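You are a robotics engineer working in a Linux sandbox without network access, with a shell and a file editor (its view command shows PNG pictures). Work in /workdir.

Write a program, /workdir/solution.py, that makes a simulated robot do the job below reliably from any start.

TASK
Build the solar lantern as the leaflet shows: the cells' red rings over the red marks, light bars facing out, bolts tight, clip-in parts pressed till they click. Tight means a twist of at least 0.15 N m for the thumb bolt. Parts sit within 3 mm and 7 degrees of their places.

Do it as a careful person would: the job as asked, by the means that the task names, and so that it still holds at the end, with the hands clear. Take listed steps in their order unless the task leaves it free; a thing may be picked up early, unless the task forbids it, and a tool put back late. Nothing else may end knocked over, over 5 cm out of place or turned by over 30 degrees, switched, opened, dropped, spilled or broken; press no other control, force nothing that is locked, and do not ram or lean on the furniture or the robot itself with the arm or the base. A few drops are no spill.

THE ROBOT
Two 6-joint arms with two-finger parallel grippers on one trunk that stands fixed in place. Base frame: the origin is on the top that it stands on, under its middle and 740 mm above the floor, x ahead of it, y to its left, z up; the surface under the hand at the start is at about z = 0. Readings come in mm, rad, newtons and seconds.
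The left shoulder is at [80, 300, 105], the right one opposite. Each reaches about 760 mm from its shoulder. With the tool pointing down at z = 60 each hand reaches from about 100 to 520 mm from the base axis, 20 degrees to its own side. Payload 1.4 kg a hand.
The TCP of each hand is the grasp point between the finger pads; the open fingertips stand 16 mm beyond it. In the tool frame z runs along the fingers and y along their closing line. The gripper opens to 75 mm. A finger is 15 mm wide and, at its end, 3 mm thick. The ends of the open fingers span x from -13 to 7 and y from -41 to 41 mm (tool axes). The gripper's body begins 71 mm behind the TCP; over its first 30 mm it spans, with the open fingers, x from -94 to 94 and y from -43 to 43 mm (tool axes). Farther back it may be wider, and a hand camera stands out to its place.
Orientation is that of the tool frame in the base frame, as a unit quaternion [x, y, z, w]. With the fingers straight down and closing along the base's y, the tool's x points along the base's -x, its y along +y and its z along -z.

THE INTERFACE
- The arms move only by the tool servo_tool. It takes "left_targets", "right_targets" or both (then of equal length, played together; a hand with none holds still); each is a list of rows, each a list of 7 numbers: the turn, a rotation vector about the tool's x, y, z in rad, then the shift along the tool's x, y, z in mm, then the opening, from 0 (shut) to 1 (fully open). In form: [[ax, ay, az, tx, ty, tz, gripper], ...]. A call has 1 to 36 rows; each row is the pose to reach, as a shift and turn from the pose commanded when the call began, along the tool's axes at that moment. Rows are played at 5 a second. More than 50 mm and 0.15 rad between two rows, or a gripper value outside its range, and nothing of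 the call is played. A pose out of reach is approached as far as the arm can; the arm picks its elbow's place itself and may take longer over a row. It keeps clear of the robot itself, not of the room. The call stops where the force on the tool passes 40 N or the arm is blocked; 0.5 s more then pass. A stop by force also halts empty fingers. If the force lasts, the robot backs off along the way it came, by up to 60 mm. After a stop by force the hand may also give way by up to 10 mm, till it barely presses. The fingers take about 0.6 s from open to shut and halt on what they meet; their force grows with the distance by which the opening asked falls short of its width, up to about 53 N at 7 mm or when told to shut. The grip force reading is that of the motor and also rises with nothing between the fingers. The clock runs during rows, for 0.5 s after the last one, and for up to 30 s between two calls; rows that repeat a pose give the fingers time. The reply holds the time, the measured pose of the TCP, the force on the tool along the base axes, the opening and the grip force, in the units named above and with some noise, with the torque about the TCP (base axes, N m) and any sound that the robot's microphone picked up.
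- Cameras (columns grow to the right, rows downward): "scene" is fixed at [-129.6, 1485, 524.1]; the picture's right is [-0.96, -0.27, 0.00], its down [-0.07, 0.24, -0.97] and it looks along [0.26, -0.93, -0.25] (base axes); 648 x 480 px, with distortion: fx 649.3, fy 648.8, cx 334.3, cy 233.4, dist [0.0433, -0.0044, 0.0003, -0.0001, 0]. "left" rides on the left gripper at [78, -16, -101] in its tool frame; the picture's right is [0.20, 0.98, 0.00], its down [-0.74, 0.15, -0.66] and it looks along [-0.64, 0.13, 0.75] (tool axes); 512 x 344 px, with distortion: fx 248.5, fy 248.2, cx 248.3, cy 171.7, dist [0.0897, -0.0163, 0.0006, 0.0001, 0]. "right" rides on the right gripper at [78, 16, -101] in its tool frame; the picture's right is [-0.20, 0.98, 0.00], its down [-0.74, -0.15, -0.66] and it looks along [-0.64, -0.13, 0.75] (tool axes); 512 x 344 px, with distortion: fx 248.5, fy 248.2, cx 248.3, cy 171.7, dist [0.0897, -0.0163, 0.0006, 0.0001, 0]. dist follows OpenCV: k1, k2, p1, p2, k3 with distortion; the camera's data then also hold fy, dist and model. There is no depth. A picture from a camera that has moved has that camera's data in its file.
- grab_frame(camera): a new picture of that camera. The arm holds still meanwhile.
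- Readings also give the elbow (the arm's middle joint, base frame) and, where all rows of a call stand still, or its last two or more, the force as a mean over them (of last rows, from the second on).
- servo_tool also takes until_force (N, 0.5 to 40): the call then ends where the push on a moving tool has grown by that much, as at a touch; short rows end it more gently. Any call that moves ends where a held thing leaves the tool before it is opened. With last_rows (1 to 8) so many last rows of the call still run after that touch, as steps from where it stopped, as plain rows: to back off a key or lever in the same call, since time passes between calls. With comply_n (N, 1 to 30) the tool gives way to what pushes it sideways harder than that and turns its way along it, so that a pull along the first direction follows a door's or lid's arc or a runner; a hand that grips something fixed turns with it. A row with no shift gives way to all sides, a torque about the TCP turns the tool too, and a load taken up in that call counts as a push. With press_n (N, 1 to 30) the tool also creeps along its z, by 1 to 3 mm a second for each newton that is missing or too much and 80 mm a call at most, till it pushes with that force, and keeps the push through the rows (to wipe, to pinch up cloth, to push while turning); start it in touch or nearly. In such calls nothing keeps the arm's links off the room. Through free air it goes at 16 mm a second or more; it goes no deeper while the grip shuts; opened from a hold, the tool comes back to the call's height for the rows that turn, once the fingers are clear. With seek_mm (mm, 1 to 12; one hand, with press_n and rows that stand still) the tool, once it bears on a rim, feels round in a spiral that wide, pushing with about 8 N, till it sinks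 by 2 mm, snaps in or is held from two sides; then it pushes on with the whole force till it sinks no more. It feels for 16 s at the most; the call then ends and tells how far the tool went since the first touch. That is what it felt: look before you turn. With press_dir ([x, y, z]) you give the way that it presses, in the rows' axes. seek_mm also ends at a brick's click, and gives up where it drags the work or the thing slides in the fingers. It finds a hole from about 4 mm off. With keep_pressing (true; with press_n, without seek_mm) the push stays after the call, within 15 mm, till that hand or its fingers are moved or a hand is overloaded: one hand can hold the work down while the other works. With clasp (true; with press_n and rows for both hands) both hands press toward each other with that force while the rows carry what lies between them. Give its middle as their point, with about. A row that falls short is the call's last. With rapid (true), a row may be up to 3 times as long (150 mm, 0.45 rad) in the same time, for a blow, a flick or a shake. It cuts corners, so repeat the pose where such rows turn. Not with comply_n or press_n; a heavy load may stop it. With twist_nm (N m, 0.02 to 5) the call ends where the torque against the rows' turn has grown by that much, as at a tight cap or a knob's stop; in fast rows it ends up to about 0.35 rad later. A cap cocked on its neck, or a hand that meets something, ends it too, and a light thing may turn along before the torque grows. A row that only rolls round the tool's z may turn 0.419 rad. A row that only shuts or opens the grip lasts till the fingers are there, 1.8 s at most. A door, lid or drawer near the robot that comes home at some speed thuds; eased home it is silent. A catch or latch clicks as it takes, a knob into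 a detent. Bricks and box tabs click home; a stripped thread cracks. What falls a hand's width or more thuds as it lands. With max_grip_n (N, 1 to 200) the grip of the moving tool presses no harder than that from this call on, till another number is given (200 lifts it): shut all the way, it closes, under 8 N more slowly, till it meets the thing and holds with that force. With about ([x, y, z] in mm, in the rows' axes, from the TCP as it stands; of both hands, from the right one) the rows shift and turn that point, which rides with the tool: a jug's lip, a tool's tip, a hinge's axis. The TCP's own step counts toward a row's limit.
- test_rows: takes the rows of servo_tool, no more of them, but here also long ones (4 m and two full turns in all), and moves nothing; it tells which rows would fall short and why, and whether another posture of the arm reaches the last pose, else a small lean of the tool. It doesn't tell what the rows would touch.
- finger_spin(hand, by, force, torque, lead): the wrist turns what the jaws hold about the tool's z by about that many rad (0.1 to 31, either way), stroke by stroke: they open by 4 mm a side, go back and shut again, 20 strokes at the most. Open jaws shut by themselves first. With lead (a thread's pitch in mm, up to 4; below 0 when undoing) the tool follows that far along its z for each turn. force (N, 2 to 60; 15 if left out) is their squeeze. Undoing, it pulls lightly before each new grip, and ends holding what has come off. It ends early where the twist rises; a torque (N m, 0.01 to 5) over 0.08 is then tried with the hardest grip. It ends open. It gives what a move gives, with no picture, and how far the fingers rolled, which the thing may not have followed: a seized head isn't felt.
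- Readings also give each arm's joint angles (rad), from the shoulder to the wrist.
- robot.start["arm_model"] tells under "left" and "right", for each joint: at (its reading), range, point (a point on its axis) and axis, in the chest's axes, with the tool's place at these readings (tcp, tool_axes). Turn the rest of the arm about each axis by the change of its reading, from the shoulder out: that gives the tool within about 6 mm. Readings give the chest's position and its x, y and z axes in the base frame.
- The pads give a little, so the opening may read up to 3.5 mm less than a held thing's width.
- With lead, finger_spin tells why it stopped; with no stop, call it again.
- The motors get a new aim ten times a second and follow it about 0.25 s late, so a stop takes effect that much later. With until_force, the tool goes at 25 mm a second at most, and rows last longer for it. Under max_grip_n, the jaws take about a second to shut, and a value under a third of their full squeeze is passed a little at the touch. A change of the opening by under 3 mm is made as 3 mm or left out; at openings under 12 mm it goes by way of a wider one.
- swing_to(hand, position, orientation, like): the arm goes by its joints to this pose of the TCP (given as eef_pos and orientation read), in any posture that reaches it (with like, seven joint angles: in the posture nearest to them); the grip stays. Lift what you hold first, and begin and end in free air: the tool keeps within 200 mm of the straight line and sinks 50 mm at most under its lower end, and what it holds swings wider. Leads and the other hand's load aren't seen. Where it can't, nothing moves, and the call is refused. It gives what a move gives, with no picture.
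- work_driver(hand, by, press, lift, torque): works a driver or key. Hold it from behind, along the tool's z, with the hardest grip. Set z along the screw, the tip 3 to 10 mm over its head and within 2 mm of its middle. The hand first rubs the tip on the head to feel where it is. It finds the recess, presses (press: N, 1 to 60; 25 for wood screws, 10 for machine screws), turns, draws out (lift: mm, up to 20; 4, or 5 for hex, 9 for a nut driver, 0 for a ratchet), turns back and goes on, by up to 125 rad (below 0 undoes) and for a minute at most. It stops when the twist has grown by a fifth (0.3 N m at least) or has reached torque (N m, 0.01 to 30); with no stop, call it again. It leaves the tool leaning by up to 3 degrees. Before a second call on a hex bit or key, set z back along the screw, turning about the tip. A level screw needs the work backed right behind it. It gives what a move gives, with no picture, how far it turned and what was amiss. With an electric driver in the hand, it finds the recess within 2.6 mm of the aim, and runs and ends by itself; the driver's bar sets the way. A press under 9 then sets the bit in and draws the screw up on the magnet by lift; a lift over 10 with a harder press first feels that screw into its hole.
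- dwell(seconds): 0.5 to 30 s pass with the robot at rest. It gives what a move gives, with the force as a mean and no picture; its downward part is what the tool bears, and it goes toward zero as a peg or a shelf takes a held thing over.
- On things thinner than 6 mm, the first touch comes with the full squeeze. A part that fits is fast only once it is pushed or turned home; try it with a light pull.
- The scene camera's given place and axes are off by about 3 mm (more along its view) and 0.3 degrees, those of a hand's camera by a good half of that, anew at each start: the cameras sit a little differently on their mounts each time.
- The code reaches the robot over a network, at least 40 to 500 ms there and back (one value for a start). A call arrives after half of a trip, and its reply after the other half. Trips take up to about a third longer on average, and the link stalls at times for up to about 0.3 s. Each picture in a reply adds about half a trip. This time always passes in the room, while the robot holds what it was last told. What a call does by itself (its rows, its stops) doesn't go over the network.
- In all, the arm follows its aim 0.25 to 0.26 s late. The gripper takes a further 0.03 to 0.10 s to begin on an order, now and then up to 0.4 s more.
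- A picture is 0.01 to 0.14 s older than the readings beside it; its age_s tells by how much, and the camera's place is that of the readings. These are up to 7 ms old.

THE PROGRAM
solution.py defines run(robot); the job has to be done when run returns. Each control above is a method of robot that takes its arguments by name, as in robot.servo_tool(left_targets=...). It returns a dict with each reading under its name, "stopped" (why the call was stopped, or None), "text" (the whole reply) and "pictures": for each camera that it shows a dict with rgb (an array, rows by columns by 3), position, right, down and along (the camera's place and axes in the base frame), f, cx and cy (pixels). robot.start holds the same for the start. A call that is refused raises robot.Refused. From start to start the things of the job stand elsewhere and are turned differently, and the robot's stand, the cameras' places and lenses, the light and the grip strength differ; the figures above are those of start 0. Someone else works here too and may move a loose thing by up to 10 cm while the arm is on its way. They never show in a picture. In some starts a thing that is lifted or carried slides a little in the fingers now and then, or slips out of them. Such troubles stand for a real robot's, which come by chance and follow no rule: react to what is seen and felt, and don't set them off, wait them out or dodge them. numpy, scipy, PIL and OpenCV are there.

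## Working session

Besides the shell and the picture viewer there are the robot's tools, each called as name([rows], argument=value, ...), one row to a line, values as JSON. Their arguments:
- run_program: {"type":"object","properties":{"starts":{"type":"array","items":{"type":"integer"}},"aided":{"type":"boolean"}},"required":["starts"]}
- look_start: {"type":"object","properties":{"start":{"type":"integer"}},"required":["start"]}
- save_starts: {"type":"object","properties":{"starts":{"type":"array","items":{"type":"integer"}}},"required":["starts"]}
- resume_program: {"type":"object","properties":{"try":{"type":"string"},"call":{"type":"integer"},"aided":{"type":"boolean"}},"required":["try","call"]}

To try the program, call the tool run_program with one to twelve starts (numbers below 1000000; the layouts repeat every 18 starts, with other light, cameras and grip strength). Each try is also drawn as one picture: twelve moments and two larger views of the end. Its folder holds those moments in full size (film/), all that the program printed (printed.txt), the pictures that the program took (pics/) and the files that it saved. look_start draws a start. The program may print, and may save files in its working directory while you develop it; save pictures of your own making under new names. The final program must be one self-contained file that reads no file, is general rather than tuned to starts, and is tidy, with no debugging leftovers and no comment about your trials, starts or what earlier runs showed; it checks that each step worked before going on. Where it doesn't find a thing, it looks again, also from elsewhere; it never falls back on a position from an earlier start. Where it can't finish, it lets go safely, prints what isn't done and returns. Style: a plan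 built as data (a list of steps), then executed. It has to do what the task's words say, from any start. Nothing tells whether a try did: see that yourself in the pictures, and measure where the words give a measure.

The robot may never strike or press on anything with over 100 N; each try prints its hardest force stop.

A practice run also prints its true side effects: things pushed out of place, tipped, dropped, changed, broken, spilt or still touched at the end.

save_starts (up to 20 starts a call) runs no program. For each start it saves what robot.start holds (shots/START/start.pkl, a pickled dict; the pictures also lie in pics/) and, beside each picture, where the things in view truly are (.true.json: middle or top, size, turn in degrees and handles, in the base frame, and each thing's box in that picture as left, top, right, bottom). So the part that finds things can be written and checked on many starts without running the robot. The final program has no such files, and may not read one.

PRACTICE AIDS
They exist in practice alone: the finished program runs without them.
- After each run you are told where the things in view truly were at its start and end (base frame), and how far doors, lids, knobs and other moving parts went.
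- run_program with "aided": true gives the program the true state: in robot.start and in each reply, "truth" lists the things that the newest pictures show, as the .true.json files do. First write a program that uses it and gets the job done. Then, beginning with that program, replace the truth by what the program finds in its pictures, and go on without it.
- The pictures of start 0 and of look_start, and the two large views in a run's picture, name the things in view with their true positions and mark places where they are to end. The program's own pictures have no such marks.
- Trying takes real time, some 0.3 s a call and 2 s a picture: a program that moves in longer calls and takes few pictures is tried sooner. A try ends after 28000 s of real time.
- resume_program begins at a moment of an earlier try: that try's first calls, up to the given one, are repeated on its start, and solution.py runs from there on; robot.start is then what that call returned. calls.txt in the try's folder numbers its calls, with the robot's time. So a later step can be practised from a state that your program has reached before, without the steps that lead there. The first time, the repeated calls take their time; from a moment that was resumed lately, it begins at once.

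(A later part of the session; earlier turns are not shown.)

run_program(starts=[38,41,43,44,45,46,48,49], aided=true)

```text
start 38: the program ran to its end; ended at 1815 s after 869 calls; force stops 0; side effects: none; picture: runs/035_start38/film.png
truly, at the start (base frame, mm): lantern foot middle [380.0, 12.0, 10.0], turned 96.0 degrees; dimmer board middle [232.0, 219.0, 37.0], turned -92.0 degrees; lantern deck middle [382.0, 273.0, 20.0], turned -90.0 degrees; lamp core middle [239.0, -283.0, 19.0], turned -25.0 degrees; light bar middle [404.0, -160.0, 29.0], turned -90.0 degrees; light bar middle [404.0, -202.0, 29.0], turned -90.0 degrees; light bar middle [404.0, -244.0, 29.0], turned -90.0 degrees; light bar middle [404.0, -286.0, 29.0], turned -90.0 degrees; lantern globe middle [233.0, -179.0, 37.0], turned 76.0 degrees; mirror disc middle [332.0, -315.0, 9.0], turned 169.0 degrees; lantern pillar middle [492.0, -113.0, 54.0], turned -91.0 degrees; lantern pillar middle [491.0, -161.0, 54.0], turned -91.0 degrees; lantern roof middle [501.0, 150.0, 8.0], turned -88.0 degrees; lantern cell middle [221.0, 296.0, 16.0], turned -92.0 degrees; lantern cell middle [257.0, 294.0, 16.0], turned 88.0 degrees; dimmer knob middle [446.0, 21.0, 8.0], turned 119.0 degrees
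truly, at the end (base frame, mm): lantern foot middle [353.0, 59.0, 10.0], turned -58.0 degrees; lantern deck middle [353.0, 58.0, 35.0], turned -58.0 degrees; lamp core middle [353.0, 58.0, 59.0], turned 32.0 degrees; light bar middle [362.0, 64.0, 70.0], turned 122.0 degrees; light bar middle [346.0, 68.0, 70.0], turned -149.0 degrees; lantern globe middle [353.0, 58.0, 72.0], turned 90.0 degrees; mirror disc middle [352.0, 58.0, 109.0], turned 138.0 degrees; lantern pillar middle [321.0, 110.0, 79.0], turned -72.0 degrees; lantern pillar middle [384.0, 8.0, 79.0], turned 63.0 degrees; lantern roof middle [353.0, 59.0, 126.0], turned -58.0 degrees; dimmer knob middle [373.0, 26.0, 44.0], turned 135.0 degrees; port stopper middle [333.0, 91.0, 37.0], turned 122.0 degrees; thumb bolt middle [322.0, 110.0, 81.0], turned 75.0 degrees; thumb bolt middle [385.0, 7.0, 81.0], turned 60.0 degrees; wide solar panel middle [353.0, 59.0, 133.0], turned 122.0 degrees; lantern handle middle [353.0, 59.0, 150.0], turned 122.0 degrees
lamp core: the core is not where it was; trying again
solar panel: the panel does not sit right; trying again
solar panel: the panel does not sit right; trying again
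solar panel: the panel does not lie in the fingers as planned; trying again
The lantern is built.

start 41: the program ran to its end; ended at 1743 s after 812 calls; force stops 0; side effects: none; picture: runs/035_start41/film.png
truly, at the start (base frame, mm): lantern foot middle [421.0, 96.0, 10.0], turned 151.0 degrees; dimmer board middle [288.0, 326.0, 37.0], turned -85.0 degrees; lantern deck middle [241.0, 94.0, 20.0], turned -135.0 degrees; lamp core middle [398.0, 204.0, 19.0], turned 130.0 degrees; light bar middle [391.0, -43.0, 29.0], turned -102.0 degrees; light bar middle [383.0, -84.0, 29.0], turned -102.0 degrees; light bar middle [374.0, -126.0, 29.0], turned -102.0 degrees; light bar middle [366.0, -167.0, 29.0], turned -102.0 degrees; lantern globe middle [93.0, -104.0, 37.0], turned 87.0 degrees; lantern pillar middle [499.0, -1.0, 54.0], turned -96.0 degrees; lantern pillar middle [494.0, -48.0, 54.0], turned -96.0 degrees; lantern roof middle [488.0, 250.0, 8.0], turned -106.0 degrees; lantern cell middle [267.0, 401.0, 16.0], turned -85.0 degrees; lantern cell middle [303.0, 404.0, 16.0], turned 95.0 degrees; dimmer knob middle [426.0, 418.0, 8.0], turned -160.0 degrees; port stopper middle [284.0, 214.0, 6.0], turned 63.0 degrees
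truly, at the end (base frame, mm): lantern foot middle [317.0, 31.0, 10.0], turned 19.0 degrees; lantern deck middle [317.0, 31.0, 35.0], turned 19.0 degrees; lamp core middle [317.0, 31.0, 59.0], turned 110.0 degrees; lantern globe middle [317.0, 31.0, 72.0], turned -90.0 degrees; mirror disc middle [317.0, 31.0, 109.0], turned 77.0 degrees; lantern pillar middle [261.0, 11.0, 79.0], turned -87.0 degrees; lantern pillar middle [374.0, 51.0, 79.0], turned -116.0 degrees; lantern roof middle [317.0, 31.0, 126.0], turned -161.0 degrees; thumb bolt middle [261.0, 11.0, 81.0], turned 15.0 degrees; thumb bolt middle [374.0, 51.0, 81.0], turned 53.0 degrees; wide solar panel middle [317.0, 31.0, 133.0], turned -161.0 degrees; lantern handle middle [317.0, 31.0, 150.0], turned -161.0 degrees; lantern parts holder middle [317.0, 353.0, 10.0], turned -85.0 degrees; green torch shell middle [358.0, -301.0, 11.0], turned -2.0 degrees; torch cell middle [423.0, -397.0, 18.0], turned 90.0 degrees; push button middle [421.0, -467.0, 19.0], turned -90.0 degrees
deck: the deck does not lie in the fingers as planned; trying again
handle: the handle is not where it was; trying again
The lantern is built.

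start 43: the program ran to its end; ended at 1541 s after 832 calls; force stops 0; side effects: none; picture: runs/035_start43/film.png
truly, at the start (base frame, mm): lantern foot middle [270.0, -19.0, 10.0], turned -6.0 degrees; lantern deck middle [413.0, 129.0, 20.0], turned -84.0 degrees; lamp core middle [540.0, -279.0, 19.0], turned -22.0 degrees; light bar middle [290.0, -105.0, 29.0], turned -76.0 degrees; light bar middle [300.0, -146.0, 29.0], turned -76.0 degrees; light bar middle [310.0, -187.0, 29.0], turned -76.0 degrees; light bar middle [320.0, -228.0, 29.0], turned -76.0 degrees; lantern globe middle [415.0, -10.0, 37.0], turned -49.0 degrees; mirror disc middle [135.0, -224.0, 9.0], turned 174.0 degrees; lantern pillar middle [441.0, -111.0, 54.0], turned -92.0 degrees; lantern pillar middle [439.0, -159.0, 54.0], turned -92.0 degrees; lantern roof middle [506.0, 229.0, 8.0], turned -88.0 degrees; lantern cell middle [251.0, 270.0, 16.0], turned -90.0 degrees; dimmer knob middle [377.0, -90.0, 8.0], turned 74.0 degrees; port stopper middle [243.0, 392.0, 6.0], turned 61.0 degrees; thumb bolt middle [439.0, -210.0, 74.0], turned -92.0 degrees
truly, at the end (base frame, mm): lantern foot middle [295.0, 29.0, 10.0], turned 0.0 degrees; lantern deck middle [295.0, 29.0, 35.0], turned 0.0 degrees; lamp core middle [295.0, 29.0, 59.0], turned -90.0 degrees; light bar middle [295.0, 18.0, 70.0], turned 0.0 degrees; light bar middle [306.0, 28.0, 70.0], turned 90.0 degrees; light bar middle [295.0, 39.0, 70.0], turned 180.0 degrees; light bar middle [284.0, 28.0, 70.0], turned -90.0 degrees; lantern globe middle [295.0, 29.0, 72.0], turned -42.0 degrees; mirror disc middle [296.0, 29.0, 109.0], turned 128.0 degrees; lantern pillar middle [235.0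, 29.0, 79.0], turned -29.0 degrees; lantern pillar middle [355.0, 28.0, 79.0], turned -135.0 degrees; lantern roof middle [295.0, 29.0, 126.0], turned 0.0 degrees; dimmer knob middle [333.0, 28.0, 44.0], turned 119.0 degrees; port stopper middle [257.0, 29.0, 37.0], turned 0.0 degrees; thumb bolt middle [235.0, 29.0, 81.0], turned 10.0 degrees; thumb bolt middle [355.0, 28.0, 81.0], turned 27.0 degrees
globe: the globe is not where it was; trying again
The lantern is built.

start 44: the program ran to its end; ended at 1450 s after 818 calls; force stops 0; side effects: none; picture: runs/035_start44/film.png
truly, at the start (base frame, mm): lantern foot middle [195.0, -160.0, 10.0], turned -173.0 degrees; dimmer board middle [188.0, 114.0, 37.0], turned -76.0 degrees; lantern deck middle [380.0, 201.0, 20.0], turned -112.0 degrees; lamp core middle [244.0, -259.0, 19.0], turned -36.0 degrees; light bar middle [379.0, -108.0, 29.0], turned -95.0 degrees; light bar middle [375.0, -149.0, 29.0], turned -95.0 degrees; light bar middle [371.0, -191.0, 29.0], turned -95.0 degrees; light bar middle [367.0, -233.0, 29.0], turned -95.0 degrees; lantern globe middle [177.0, -33.0, 37.0], turned -167.0 degrees; mirror disc middle [320.0, -315.0, 9.0], turned 2.0 degrees; lantern pillar middle [495.0, -105.0, 54.0], turned -103.0 degrees; lantern pillar middle [484.0, -152.0, 54.0], turned -103.0 degrees; lantern roof middle [506.0, 191.0, 8.0], turned -88.0 degrees; lantern cell middle [157.0, 184.0, 16.0], turned -76.0 degrees; lantern cell middle [191.0, 193.0, 16.0], turned 104.0 degrees; dimmer knob middle [462.0, 7.0, 8.0], turned -22.0 degrees
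truly, at the end (base frame, mm): lantern foot middle [235.0, -155.0, 10.0], turned 140.0 degrees; lantern deck middle [235.0, -155.0, 35.0], turned 140.0 degrees; lamp core middle [235.0, -155.0, 59.0], turned -131.0 degrees; light bar middle [242.0, -147.0, 70.0], turned 139.0 degrees; light bar middle [227.0, -148.0, 70.0], turned -131.0 degrees; light bar middle [228.0, -163.0, 70.0], turned -41.0 degrees; light bar middle [243.0, -162.0, 70.0], turned 49.0 degrees; lantern globe middle [235.0, -155.0, 72.0], turned -178.0 degrees; mirror disc middle [236.0, -155.0, 109.0], turned 113.0 degrees; lantern pillar middle [281.0, -194.0, 79.0], turned -52.0 degrees; lantern pillar middle [189.0, -116.0, 79.0], turned -115.0 degrees; lantern roof middle [235.0, -155.0, 126.0], turned -40.0 degrees; dimmer knob middle [206.0, -130.0, 44.0], turned -22.0 degrees; port stopper middle [264.0, -179.0, 37.0], turned 138.0 degrees; thumb bolt middle [281.0, -193.0, 81.0], turned -42.0 degrees; thumb bolt middle [189.0, -116.0, 81.0], turned -13.0 degrees
dimmer board: the fingers did not get hold of the board; trying again
deck: the deck does not lie in the fingers as planned; trying again
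The lantern is built.

start 45: the program ran to its end; ended at 1398 s after 671 calls; force stops 0; side effects: none; picture: runs/035_start45/film.png
truly, at the start (base frame, mm): lantern foot middle [365.0, 296.0, 10.0], turned 157.0 degrees; dimmer board middle [265.0, 494.0, 37.0], turned -90.0 degrees; lantern deck middle [416.0, 613.0, 20.0], turned -82.0 degrees; lamp core middle [173.0, 419.0, 19.0], turned -19.0 degrees; light bar middle [322.0, 132.0, 29.0], turned -64.0 degrees; light bar middle [340.0, 94.0, 29.0], turned -64.0 degrees; light bar middle [359.0, 56.0, 29.0], turned -64.0 degrees; light bar middle [378.0, 19.0, 29.0], turned -64.0 degrees; lantern globe middle [136.0, 41.0, 37.0], turned 23.0 degrees; mirror disc middle [222.0, 124.0, 9.0], turned 48.0 degrees; lantern pillar middle [458.0, 192.0, 54.0], turned -92.0 degrees; lantern pillar middle [456.0, 144.0, 54.0], turned -92.0 degrees; lantern roof middle [558.0, 497.0, 8.0], turned -70.0 degrees; lantern cell middle [251.0, 570.0, 16.0], turned -90.0 degrees; lantern cell middle [287.0, 570.0, 16.0], turned 90.0 degrees; dimmer knob middle [401.0, 441.0, 8.0], turned 94.0 degrees
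truly, at the end (base frame, mm): 
deck: the deck is not where it was; trying again
port stopper: the stopper does not lie in the fingers as planned; trying again
port stopper: the stopper does not lie in the fingers as planned; trying again
port stopper: the stopper does not go in; trying again
port stopper: the stopper does not lie in the fingers as planned; trying again
port stopper: the stopper does not lie in the fingers as planned; trying again
port stopper: the stopper does not lie in the fingers as planned; trying again
port stopper: the stopper does not go in; trying again
port stopper: the stopper does not go in; trying again
port stopper: the stopper does not go in; trying again
Stopped: port stopper failed time after time
Not done: port stopper, dimmer knob, lamp core, light bar 1, light bar 2, light bar 3, light bar 4, globe, mirror disc, pillar 1, pillar 2, roof, thumb bolt 1, thumb bolt 2, tightening thumb bolt 1, tightening thumb bolt 2, solar panel, handle

start 46: the program ran to its end; ended at 1514 s after 853 calls; force stops 0; side effects: none; picture: runs/035_start46/film.png
truly, at the start (base frame, mm): lantern foot middle [376.0, 58.0, 10.0], turned -86.0 degrees; dimmer board middle [196.0, 151.0, 37.0], turned -78.0 degrees; lantern deck middle [399.0, 229.0, 20.0], turned -75.0 degrees; lamp core middle [492.0, -270.0, 19.0], turned 143.0 degrees; light bar middle [412.0, -148.0, 29.0], turned -94.0 degrees; light bar middle [409.0, -190.0, 29.0], turned -94.0 degrees; light bar middle [406.0, -232.0, 29.0], turned -94.0 degrees; light bar middle [403.0, -274.0, 29.0], turned -94.0 degrees; lantern globe middle [483.0, 66.0, 37.0], turned -102.0 degrees; mirror disc middle [279.0, -81.0, 9.0], turned 126.0 degrees; lantern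 pillar middle [500.0, -51.0, 54.0], turned -91.0 degrees; lantern pillar middle [500.0, -99.0, 54.0], turned -91.0 degrees; lantern roof middle [510.0, 188.0, 8.0], turned -92.0 degrees; lantern cell middle [167.0, 222.0, 16.0], turned -78.0 degrees; lantern cell middle [203.0, 230.0, 16.0], turned 102.0 degrees; dimmer knob middle [276.0, -153.0, 8.0], turned 15.0 degrees
truly, at the end (base frame, mm): lantern foot middle [325.0, 17.0, 10.0], turned 160.0 degrees; lantern deck middle [325.0, 17.0, 35.0], turned 161.0 degrees; lamp core middle [325.0, 17.0, 59.0], turned -19.0 degrees; light bar middle [328.0, 27.0, 70.0], turned 161.0 degrees; light bar middle [315.0, 20.0, 70.0], turned -109.0 degrees; lantern globe middle [325.0, 17.0, 72.0], turned -100.0 degrees; mirror disc middle [326.0, 16.0, 109.0], turned -161.0 degrees; lantern pillar middle [382.0, -3.0, 79.0], turned -35.0 degrees; lantern pillar middle [269.0, 37.0, 79.0], turned -50.0 degrees; lantern roof middle [325.0, 17.0, 126.0], turned -20.0 degrees; port stopper middle [361.0, 4.0, 37.0], turned 160.0 degrees; thumb bolt middle [381.0, -3.0, 81.0], turned 58.0 degrees; thumb bolt middle [268.0, 37.0, 81.0], turned 39.0 degrees; wide solar panel middle [325.0, 17.0, 133.0], turned -19.0 degrees; lantern handle middle [325.0, 17.0, 150.0], turned 160.0 degrees; green torch shell middle [358.0, -401.0, 11.0], turned -2.0 degrees
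thumb bolt 1: the bolt does not lie in the fingers as planned; trying again
thumb bolt 1: the bolt does not lie in the fingers as planned; trying again
thumb bolt 2: no way to the lantern; trying again
The lantern is built.

start 48: the program ran to its end; ended at 1486 s after 799 calls; force stops 0; side effects: none; picture: runs/035_start48/film.png
truly, at the start (base frame, mm): lantern foot middle [146.0, -64.0, 10.0], turned -12.0 degrees; lantern deck middle [389.0, 233.0, 20.0], turned -93.0 degrees; lamp core middle [191.0, -210.0, 19.0], turned -125.0 degrees; light bar middle [341.0, -167.0, 29.0], turned -111.0 degrees; light bar middle [325.0, -206.0, 29.0], turned -111.0 degrees; light bar middle [310.0, -245.0, 29.0], turned -111.0 degrees; light bar middle [295.0, -285.0, 29.0], turned -111.0 degrees; lantern globe middle [223.0, 29.0, 37.0], turned 175.0 degrees; mirror disc middle [326.0, -69.0, 9.0], turned -158.0 degrees; lantern pillar middle [447.0, -134.0, 54.0], turned -88.0 degrees; lantern pillar middle [448.0, -182.0, 54.0], turned -88.0 degrees; lantern roof middle [499.0, 228.0, 8.0], turned -89.0 degrees; lantern cell middle [218.0, 294.0, 16.0], turned -91.0 degrees; lantern cell middle [254.0, 294.0, 16.0], turned 89.0 degrees; dimmer knob middle [311.0, -5.0, 8.0], turned -97.0 degrees; thumb bolt middle [451.0, -233.0, 74.0], turned -88.0 degrees
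truly, at the end (base frame, mm): lantern foot middle [229.0, -117.0, 10.0], turned -38.0 degrees; lantern deck middle [229.0, -117.0, 35.0], turned -37.0 degrees; lamp core middle [229.0, -117.0, 59.0], turned 53.0 degrees; light bar middle [222.0, -126.0, 70.0], turned -37.0 degrees; light bar middle [238.0, -124.0, 70.0], turned 52.0 degrees; light bar middle [235.0, -108.0, 70.0], turned 143.0 degrees; light bar middle [219.0, -110.0, 70.0], turned -128.0 degrees; lantern globe middle [229.0, -117.0, 72.0], turned 170.0 degrees; mirror disc middle [229.0, -117.0, 109.0], turned -131.0 degrees; lantern pillar middle [181.0, -81.0, 79.0], turned -53.0 degrees; lantern pillar middle [276.0, -154.0, 79.0], turned 175.0 degrees; lantern roof middle [229.0, -117.0, 126.0], turned -38.0 degrees; port stopper middle [198.0, -94.0, 37.0], turned 142.0 degrees; thumb bolt middle [181.0, -80.0, 81.0], turned 26.0 degrees; thumb bolt middle [276.0, -153.0, 81.0], turned 6.0 degrees; wide solar panel middle [229.0, -117.0, 133.0], turned -38.0 degrees
roof: the lantern is not where it was; trying again
roof: the lantern is not where it was; trying again
The lantern is built.

start 49: the program ran to its end; ended at 1990 s after 870 calls; force stops 0; side effects: none; picture: runs/035_start49/film.png
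truly, at the start (base frame, mm): lantern foot middle [275.0, 298.0, 10.0], turned -97.0 degrees; dimmer board middle [220.0, 474.0, 37.0], turned -91.0 degrees; lantern deck middle [376.0, 469.0, 20.0], turned -92.0 degrees; lamp core middle [141.0, 108.0, 19.0], turned -8.0 degrees; light bar middle [307.0, 113.0, 29.0], turned -88.0 degrees; light bar middle [308.0, 72.0, 29.0], turned -88.0 degrees; light bar middle [310.0, 30.0, 29.0], turned -88.0 degrees; light bar middle [311.0, -12.0, 29.0], turned -88.0 degrees; lantern globe middle [171.0, 207.0, 37.0], turned -83.0 degrees; lantern pillar middle [429.0, 207.0, 54.0], turned -86.0 degrees; lantern pillar middle [432.0, 159.0, 54.0], turned -86.0 degrees; lantern roof middle [453.0, 442.0, 8.0], turned -92.0 degrees; lantern cell middle [207.0, 550.0, 16.0], turned -91.0 degrees; lantern cell middle [243.0, 550.0, 16.0], turned 89.0 degrees; dimmer knob middle [174.0, 357.0, 8.0], turned 76.0 degrees; port stopper middle [247.0, 184.0, 6.0], turned -180.0 degrees
truly, at the end (base frame, mm): lantern foot middle [230.0, -45.0, 10.0], turned 119.0 degrees; lantern deck middle [229.0, -45.0, 35.0], turned 119.0 degrees; lamp core middle [229.0, -45.0, 59.0], turned 28.0 degrees; light bar middle [238.0, -40.0, 70.0], turned 118.0 degrees; light bar middle [223.0, -35.0, 70.0], turned -151.0 degrees; lantern globe middle [229.0, -45.0, 72.0], turned -33.0 degrees; lantern pillar middle [258.0, -98.0, 79.0], turned -138.0 degrees; lantern pillar middle [201.0, 7.0, 79.0], turned -136.0 degrees; lantern roof middle [229.0, -45.0, 126.0], turned -61.0 degrees; dimmer knob middle [211.0, -12.0, 44.0], turned -55.0 degrees; thumb bolt middle [201.0, 7.0, 81.0], turned -64.0 degrees; wide solar panel middle [229.0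, -45.0, 133.0], turned 119.0 degrees; lantern handle middle [20.0, 440.0, 7.0], turned -159.0 degrees; lantern parts holder middle [252.0, 497.0, 10.0], turned -91.0 degrees; reflector cup middle [409.0, -376.0, 38.0], turned -90.0 degrees; push button middle [371.0, -317.0, 19.0], turned -90.0 degrees
roof: the roof is not where it was; trying again
solar panel: the panel does not sit right; trying again
solar panel: the fingers did not get hold of the panel; trying again
Stopped: the handle is not to be found
Not done: handle
```

```bash
cd /workdir; python3 dev/check.py 035; grep -n "SETBACK\|TROUBLE\|CRASH" runs/035_*/dbg.txt | cut -c1-160
```

```text
035_start38 clicks ok {} []
035_start41 clicks ok {} []
035_start43 clicks ok {} []
035_start44 clicks ok {} []
035_start45 NO CLICK ['port stopper', 'dimmer knob', 'solar panel', 'handle'] {} []
035_start46 clicks ok {} []
035_start48 clicks ok {} []
035_start49 NO CLICK ['handle'] {} []
runs/035_start38/dbg.txt:148:268 SETBACK the core is not where it was
runs/035_start38/dbg.txt:404:770 SETBACK the panel does not sit right
runs/035_start38/dbg.txt:418:787 SETBACK the panel does not sit right
runs/035_start38/dbg.txt:426:802 SETBACK the panel does not lie in the fingers as planned
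runs/035_start41/dbg.txt:83:158 SETBACK the deck does not lie in the fingers as planned
runs/035_start41/dbg.txt:397:769 SETBACK the handle is not where it was
runs/035_start43/dbg.txt:250:468 SETBACK the globe is not where it was
runs/035_start44/dbg.txt:67:142 SETBACK the fingers did not get hold of the board
runs/035_start44/dbg.txt:98:191 SETBACK the deck does not lie in the fingers as planned
runs/035_start45/dbg.txt:74:157 SETBACK the deck is not where it was
runs/035_start45/dbg.txt:124:254 SETBACK the stopper does not lie in the fingers as planned
runs/035_start45/dbg.txt:138:280 SETBACK the stopper does not lie in the fingers as planned
runs/035_start45/dbg.txt:168:344 SETBACK the stopper does not go in
runs/035_start45/dbg.txt:180:366 SETBACK the stopper does not lie in the fingers as planned
runs/035_start45/dbg.txt:186:374 SETBACK the stopper does not lie in the fingers as planned
runs/035_start45/dbg.txt:198:398 SETBACK the stopper does not lie in the fingers as planned
runs/035_start45/dbg.txt:240:486 SETBACK the stopper does not go in
runs/035_start45/dbg.txt:280:573 SETBACK the stopper does not go in
runs/035_start45/dbg.txt:322:661 SETBACK the stopper does not go in
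runs/035_start45/dbg.txt:324:661 TROUBLE port stopper failed time after time
runs/035_start46/dbg.txt:344:647 SETBACK the bolt does not lie in the fingers as planned
runs/035_start46/dbg.txt:350:656 SETBACK the bolt does not lie in the fingers as planned
runs/035_start46/dbg.txt:375:717 SETBACK no way to the lantern
runs/035_start48/dbg.txt:291:520 SETBACK the lantern is not where it was
runs/035_start48/dbg.txt:303:534 SETBACK the lantern is not where it was
runs/035_start49/dbg.txt:291:561 SETBACK the roof is not where it was
runs/035_start49/dbg.txt:402:789 SETBACK the panel does not sit right
runs/035_start49/dbg.txt:407:797 SETBACK the fingers did not get hold of the panel
runs/035_start49/dbg.txt:421:868 TROUBLE the handle is not to be found
```

```bash
cd /workdir; ls runs | tail -20; wc -l src/*; grep -n "SETBACK\|TROUBLE\|CRASH" runs/035_*/dbg.txt | cut -c1-200
```

```text
030_start36
030_start37
030_start39
030_start40
030_start42
030_start47
030_start50
030_start53
031_start0
032_start47
033_start0
034_start47
035_start38
035_start41
035_start43
035_start44
035_start45
035_start46
035_start48
035_start49
   107 src/10_geom.py
   235 src/20_solids.py
   283 src/30_vision.py
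   114 src/35_parts.py
   111 src/40_kinematics.py
   132 src/45_belief.py
   207 src/50_arm.py
   309 src/55_eyes.py
    77 src/57_clutter.py
   236 src/60_room.py
   307 src/65_grasps.py
    57 src/67_meetings.py
   221 src/70_bench.py
   199 src/75_hands.py
    58 src/78_sites.py
    25 src/80_plan.py
   217 src/83_fitting.py
   110 src/84_screwing.py
   315 src/85_build.py
     9 src/90_run.py
  3329 total
runs/035_start38/dbg.txt:148:268 SETBACK the core is not where it was
runs/035_start38/dbg.txt:404:770 SETBACK the panel does not sit right
runs/035_start38/dbg.txt:418:787 SETBACK the panel does not sit right
runs/035_start38/dbg.txt:426:802 SETBACK the panel does not lie in the fingers as planned
runs/035_start41/dbg.txt:83:158 SETBACK the deck does not lie in the fingers as planned
runs/035_start41/dbg.txt:397:769 SETBACK the handle is not where it was
runs/035_start43/dbg.txt:250:468 SETBACK the globe is not where it was
runs/035_start44/dbg.txt:67:142 SETBACK the fingers did not get hold of the board
runs/035_start44/dbg.txt:98:191 SETBACK the deck does not lie in the fingers as planned
runs/035_start45/dbg.txt:74:157 SETBACK the deck is not where it was
runs/035_start45/dbg.txt:124:254 SETBACK the stopper does not lie in the fingers as planned
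runs/035_start45/dbg.txt:138:280 SETBACK the stopper does not lie in the fingers as planned
runs/035_start45/dbg.txt:168:344 SETBACK the stopper does not go in
runs/035_start45/dbg.txt:180:366 SETBACK the stopper does not lie in the fingers as planned
runs/035_start45/dbg.txt:186:374 SETBACK the stopper does not lie in the fingers as planned
runs/035_start45/dbg.txt:198:398 SETBACK the stopper does not lie in the fingers as planned
runs/035_start45/dbg.txt:240:486 SETBACK the stopper does not go in
runs/035_start45/dbg.txt:280:573 SETBACK the stopper does not go in
runs/035_start45/dbg.txt:322:661 SETBACK the stopper does not go in
runs/035_start45/dbg.txt:324:661 TROUBLE port stopper failed time after time
runs/035_start46/dbg.txt:344:647 SETBACK the bolt does not lie in the fingers as planned
runs/035_start46/dbg.txt:350:656 SETBACK the bolt does not lie in the fingers as planned
runs/035_start46/dbg.txt:375:717 SETBACK no way to the lantern
runs/035_start48/dbg.txt:291:520 SETBACK the lantern is not where it was
runs/035_start48/dbg.txt:303:534 SETBACK the lantern is not where it was
runs/035_start49/dbg.txt:291:561 SETBACK the roof is not where it was
runs/035_start49/dbg.txt:402:789 SETBACK the panel does not sit right
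runs/035_start49/dbg.txt:407:797 SETBACK the fingers did not get hold of the panel
runs/035_start49/dbg.txt:421:868 TROUBLE the handle is not to be found
```

```bash
cd /workdir; sed -n 60,200p runs/035_start45/dbg.txt | cut -c1-220
```

```text
142 see l foot 0.68 [0.9 1.8 0.4 -0.2 0.1 -0.1]; board 0.56
141 see r foot 0.64 [0.7 1.4 2.3 -0.3 -0.2 -0.1]; board 0.59 [-1. -0.5 -0.2 -0.1 0.2 0.3]
145 see l foot 0.70; board 0.55
144 see r foot 0.71; board 0.66
145 insert doubt 0.54
148 peck [0. 0.] -> [-0.7 1.1 0.7 0.1 0.3 0. ] lowest 1.50
148 release [-0.7 1.1 0.7 0.1 0.3 0. ]
150 push 8 [-0.5 -0.2 -1.1]
154 see l foot 0.71 [0.9 0.4 0. -0.1 -0. -0.1]; board 0.70 [0.  0.8 -0.8 0.1 -0.2 1.4]
155 see r foot 0.70 [-0.9 -0.3 0.2 -0.1 0.1 -0. ]; board 0.60
155 misfit [0.48 -0.31]  true [237.0, 256.0, 29.0] yaw -61.0 tilt 0 (belief [245.4 259.2 28.8] -59) on foot [38.1 -0. 29. ]
155 STATE before deck t=712 cpu=190 mb=412
155 take deck left c3.5 w56 | lean 18 x0 o74 c1.1 | lean 18 x0 o68 c0.7 true [416.0, 613.0, 20.0] yaw -82.0 tilt 0 (belief [421.5 616.1 19.8] -82) on foot [257.7 -333.6  20. ]
157 see l deck 0.42
157 SETBACK the deck is not where it was
157 STATE before deck t=715 cpu=191 mb=412
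157 LOCATE deck [421.5 616.1 19.8] true [416.0, 613.0, 20.0] yaw -82.0 tilt 0 (belief [421.5 616.1 19.8] -82) on foot [257.7 -333.6  20. ]
165 find deck True true [416.0, 613.0, 20.0] yaw -82.0 tilt 0 (belief [421.7 616.9 19.8] -82) on foot [257.7 -333.6  20. ] [0. 0. 1.]
167 find deck True true [416.0, 613.0, 20.0] yaw -82.0 tilt 0 (belief [419.9 619.6 19.8] -82) on foot [257.7 -333.6  20. ] [0. 0. 1.]
167 take deck left c5.6 w56 | lean 36 x0 o74 c2.6 | lean 36 x0 o68 c1.3 true [416.0, 613.0, 20.0] yaw -82.0 tilt 0 (belief [419.9 619.6 19.8] -82) on foot [257.7 -333.6  20. ]
169 see l deck 0.36
177 see l deck 0.41
177 held w 55.7 true [414.0, 614.0, 36.0] yaw -82.0 tilt 1 (belief [420.9 618.1 37.2] -81) on foot [259.6 -332.3  36. ]
182 see l foot 0.41; deck 0.44
181 see r foot 0.64 [2.5 -2.2 4.2 -0.4 -0.4 0.2]; deck 0.66 [1.4 -1.3 -2.3 -0.4 -0.2 0. ]
185 see l foot 0.47 [0.6 0.1 0.7 -0. -0.1 -0.2]; deck 0.46
184 see r foot 0.63 [-2.2 -2.1 3.1 -0.5 -0.2 -0.7]; deck 0.65 [-0.8 -0.5 0.2 -0.2 -0.2 -0.1]
188 see l foot 0.52 [1.1 -0.  0.2 -0. -0. -0.4]; deck 0.44
187 see r foot 0.70; deck 0.67
188 insert doubt 0.50
194 peck [0. 0.] -> [0.8 -1. -0.2 0.3 -0.2 0.3] lowest 2.50
194 release [0.8 -1. -0.2 0.3 -0.2 0.3]
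196 push 8 [-0.1 0.3 -0. ]
200 see l foot 0.53; deck 0.64
201 see r foot 0.65; deck 0.70 [-0.4 0.6 -0.6 -0.2 -0.2 -0.4]
201 misfit [0.27 -0.21]  true [256.0, 223.0, 35.0] yaw 120.0 tilt 0 (belief [262.3 227.  34.5] 119) on foot [0. 0. 35.]
201 STATE before port stopper t=812 cpu=220 mb=412
201 relay stopper True
201 NO RELAY
201 giving None
201 relay stopper False
201 take stopper left c6.4 w20 | lean 9 x0 o38 c1.2 | lean 9 x0 o32 c1.0 no truth
203 see l stopper 0.51 [1.5 -2.2 -1.8 4.1 -0.3 0.1]
211 see l stopper 0.43 [-1.3 0. -0.5 -0.1 -0.2 0.1]
211 held w 19.1 no truth
211 lay down left c6.4 w20 | lean 9 x0 o38 c1.2 | lean 9 x0 o32 c1.0 [400.5 318.2 20.6]
213 see l stopper 0.52
219 see l stopper 0.53 [1. -0.3 2.1 1.5 -0.2 -0. ]
219 relay stopper True
219 take stopper left c8.4 w20 | lean 36 x0 o38 c2.5 | lean 49 x0 o32 c1.9 no truth
221 see l stopper 0.45 [-0.5 -0.2 -1.1 -0.8 0.  0. ]
229 see l stopper 0.57 [1. -1.  4.3 -1.  0.9 -0.8]
229 held w 18.9 no truth
229 lay down left c8.4 w20 | lean 36 x0 o38 c2.5 | lean 49 x0 o32 c1.9 [395. 335.2 20. ]
231 see l stopper 0.37
237 see l stopper 0.24
237 take stopper left c5.1 w20 | lean 0 x0 o38 c0.6 | lean 0 x0 o32 c1.0 no truth
239 see l stopper 0.73 [-3.2 1.3 -0.9 -0. -0.  0.5]
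245 see l stopper 0.66 [-0.5 -0.2 -0.9 -0.6 -0.4 -0.4]
245 held w 18.9 no truth
250 see l deck 0.82 [-1.1 -0.5 0.8 -0.  0.2 -0.1]; stopper 0.72
249 see r foot 0.70; deck 0.76; stopper 0.33
253 see l deck 0.81; stopper 0.68 [-1.5 0.3 0.1 0.2 0. -0. ]
252 see r foot 0.66 [-0.4 -1.9 -0.1 -0.1 0. -0. ]; deck 0.62; stopper 0.50 [-1.7 -0.6 3.2 -1.3 -9.7 -0.3]
254 SETBACK the stopper does not lie in the fingers as planned
254 STATE before port stopper t=920 cpu=251 mb=412
254 put aside left stopper
254 lay down left c1.1 w20 | - | lean 10 x0 o32 c1.1 [296.2 383.6 20.9]
256 see l stopper 0.73 [1.9 -0.1 -0.3 -0.3 3.5 -0.2]
262 see l stopper 0.73 [1.5 0.6 -0.8 -0. -0.  0.9]
262 take stopper left c5.1 w20 | lean 0 x0 o38 c0.6 | lean 0 x0 o32 c1.0 no truth
264 see l stopper 0.73 [-1.1 0.5 -0.6 0. -0.  0.1]
271 see l stopper 0.66 [0.8 0.3 0.9 0.1 -1.6 -0. ]
271 held w 18.9 no truth
275 see l deck 0.79; stopper 0.57
274 see r foot 0.75; deck 0.75
279 see l deck 0.81; stopper 0.68 [2.9 -0.3 -7.9 -0.3 -17.5 -0.2]
278 see r foot 0.59 [0.3 -1.3 0.5 -0.1 -0.1 0.1]; deck 0.67; stopper 0.49 [-2.  0.9 3.6 1.  1.3 -0. ]
280 SETBACK the stopper does not lie in the fingers as planned
280 STATE before port stopper t=949 cpu=257 mb=412
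285 see l deck 0.76 [0.9 -0.5 0.6 0. -0.1 -0.1]; stopper 0.74 [1. -0. -0.2 -0.  0.1 0.1]
284 see r foot 0.71; deck 0.77
288 see l deck 0.76; stopper 0.56
287 see r foot 0.72; deck 0.76
288 insert doubt 0.65
291 peck [-3.9 -2.2] -> [-0.6 -4.3 1.8 0.1 -0.2 0.1] lowest -0.20
291 felt [-1. -0.4 3.9 -0.  0. -0. ]
294 peck [0. 0.] -> [1.8 -0.1 5.7 0.3 -0.5 -0.3] lowest 4.05
297 peck [-0.6 0.7] -> [0.5 -0.5 5.8 0.1 -0.3 -0.2] lowest 4.05
299 peck [-0.1 -0.3] -> [1.5 -0.4 5.7 0.2 -0.2 0.8] lowest 4.05
303 see l deck 0.76; stopper 0.71 [0.5 -0.1 -0.3 -0.2 -2.4 -0.3]
302 see r foot 0.70 [-2.3 -1.5 0.1 -0.  0. -0.2]; deck 0.74
305 peck [0.4 1.3] -> [0.5 2.2 5.5 0.7 -0.2 -1. ] lowest 4.05
308 peck [-1.5 0.2] -> [-1.4 -2.4 5.8 0.  0.3 0.9] lowest 4.05
311 peck [1. -0.4] -> [0.1 1.8 5.8 0.2 0.2 -1. ] lowest 4.05
314 peck [-0.5 1.2] -> [-0.8 0.4 5.6 0.1 -0.1 1.2] lowest 4.05
318 see l deck 0.73 [2. 1. 0.1 0. 0. 0.2]; stopper 0.61
317 see r foot 0.63 [1. -1.1 0.1 -0. -0.1 -0.2]; deck 0.67
320 peck [-0.8 -1.3] -> [2.3 -0.6 5.8 0.2 -0.3 -1.3] lowest 4.05
323 peck [1.1 0.8] -> [-0.2 1.3 5.7 -0.1 0.1 1.6] lowest 4.05
326 peck [-1.7 0.8] -> [-2.3 -1.6 5.7 -0. -0.1 -1.7] lowest 4.05
329 peck [0.8 -1.6] -> [1.5 -1.4 5.9 0.1 -0.  1.5] lowest 4.05
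333 see l deck 0.73; stopper 0.58
332 see r foot 0.71; deck 0.75
335 peck [0.8 1.8] -> [-1.  1.7 5.6 0.1 -0.2 -1.8] lowest 4.05
337 peck [-1.5 -0.9] -> [0.7 -1.5 5.4 0.1 -0.1 1.8] lowest 4.05
340 peck [1.9 -0.3] -> [0.2 1.7 5.6 0.1 0.1 -1.9] lowest 4.05
343 peck [-1.1 1.6] -> [-2. -1.1 5.8 0. -0.2 1.9] lowest 4.05
344 SETBACK the stopper does not go in
344 STATE before port stopper t=1022 cpu=263 mb=412
344 put aside left stopper
344 lay down left c0.8 w20 | - | lean 22 x0 o32 c0.8 [348.7 383.  23.1]
346 see l stopper 0.65
352 see l stopper 0.69
352 take stopper left c5.1 w20 | lean 0 x0 o38 c0.6 | lean 0 x0 o32 c1.0 no truth
354 see l stopper 0.56 [1.1 0.7 -0.9 -0.  0. -0.2]
361 see l stopper 0.52
361 held w 18.9 no truth
365 see l deck 0.78; stopper 0.78 [-2.3 -0. -4.8 0. 22.7 -0.1]
364 see r foot 0.72 [-2. -2.4 0.3 -0.  0. -0. ]; deck 0.76; stopper 0.37
366 SETBACK the stopper does not lie in the fingers as planned
366 STATE before port stopper t=1039 cpu=266 mb=412
370 see l deck 0.78 [1.7 1.7 0.5 0.1 -0.1 -0.2]; stopper 0.84 [-0.1 0. -0.3 0.  2.9 0. ]
369 see r foot 0.62; deck 0.75; stopper 0.61 [1.  0.3 4.8 0.3 -0.3 0. ]
373 see l deck 0.75; stopper 0.77
372 see r foot 0.67; deck 0.71
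374 SETBACK the stopper does not lie in the fingers as planned
374 STATE before port stopper t=1049 cpu=268 mb=412
374 put aside left stopper
374 lay down left c0.8 w20 | - | lean 24 x0 o32 c0.8 [348.4 381.3 24.4]
376 see l stopper 0.82
382 see l stopper 0.67
382 take stopper left c5.1 w20 | lean 0 x0 o38 c0.6 | lean 0 x0 o32 c1.0 no truth
384 see l stopper 0.53 [-1.2 -0.8 -0.6 0. -0.  0.1]
393 see l stopper 0.50
393 held w 19.1 no truth
397 see l deck 0.80 [0.4 0.9 0.3 0. 0.1 0. ]; stopper 0.62
396 see r foot 0.64 [1.6 1.4 0.5 0.1 -0.1 -0.2]; deck 0.62; stopper 0.43 [-2.6 -0.7  4.2 -1.4 -11.  -0.2]
398 SETBACK the stopper does not lie in the fingers as planned
398 STATE before port stopper t=1069 cpu=272 mb=412
398 put aside left stopper
```

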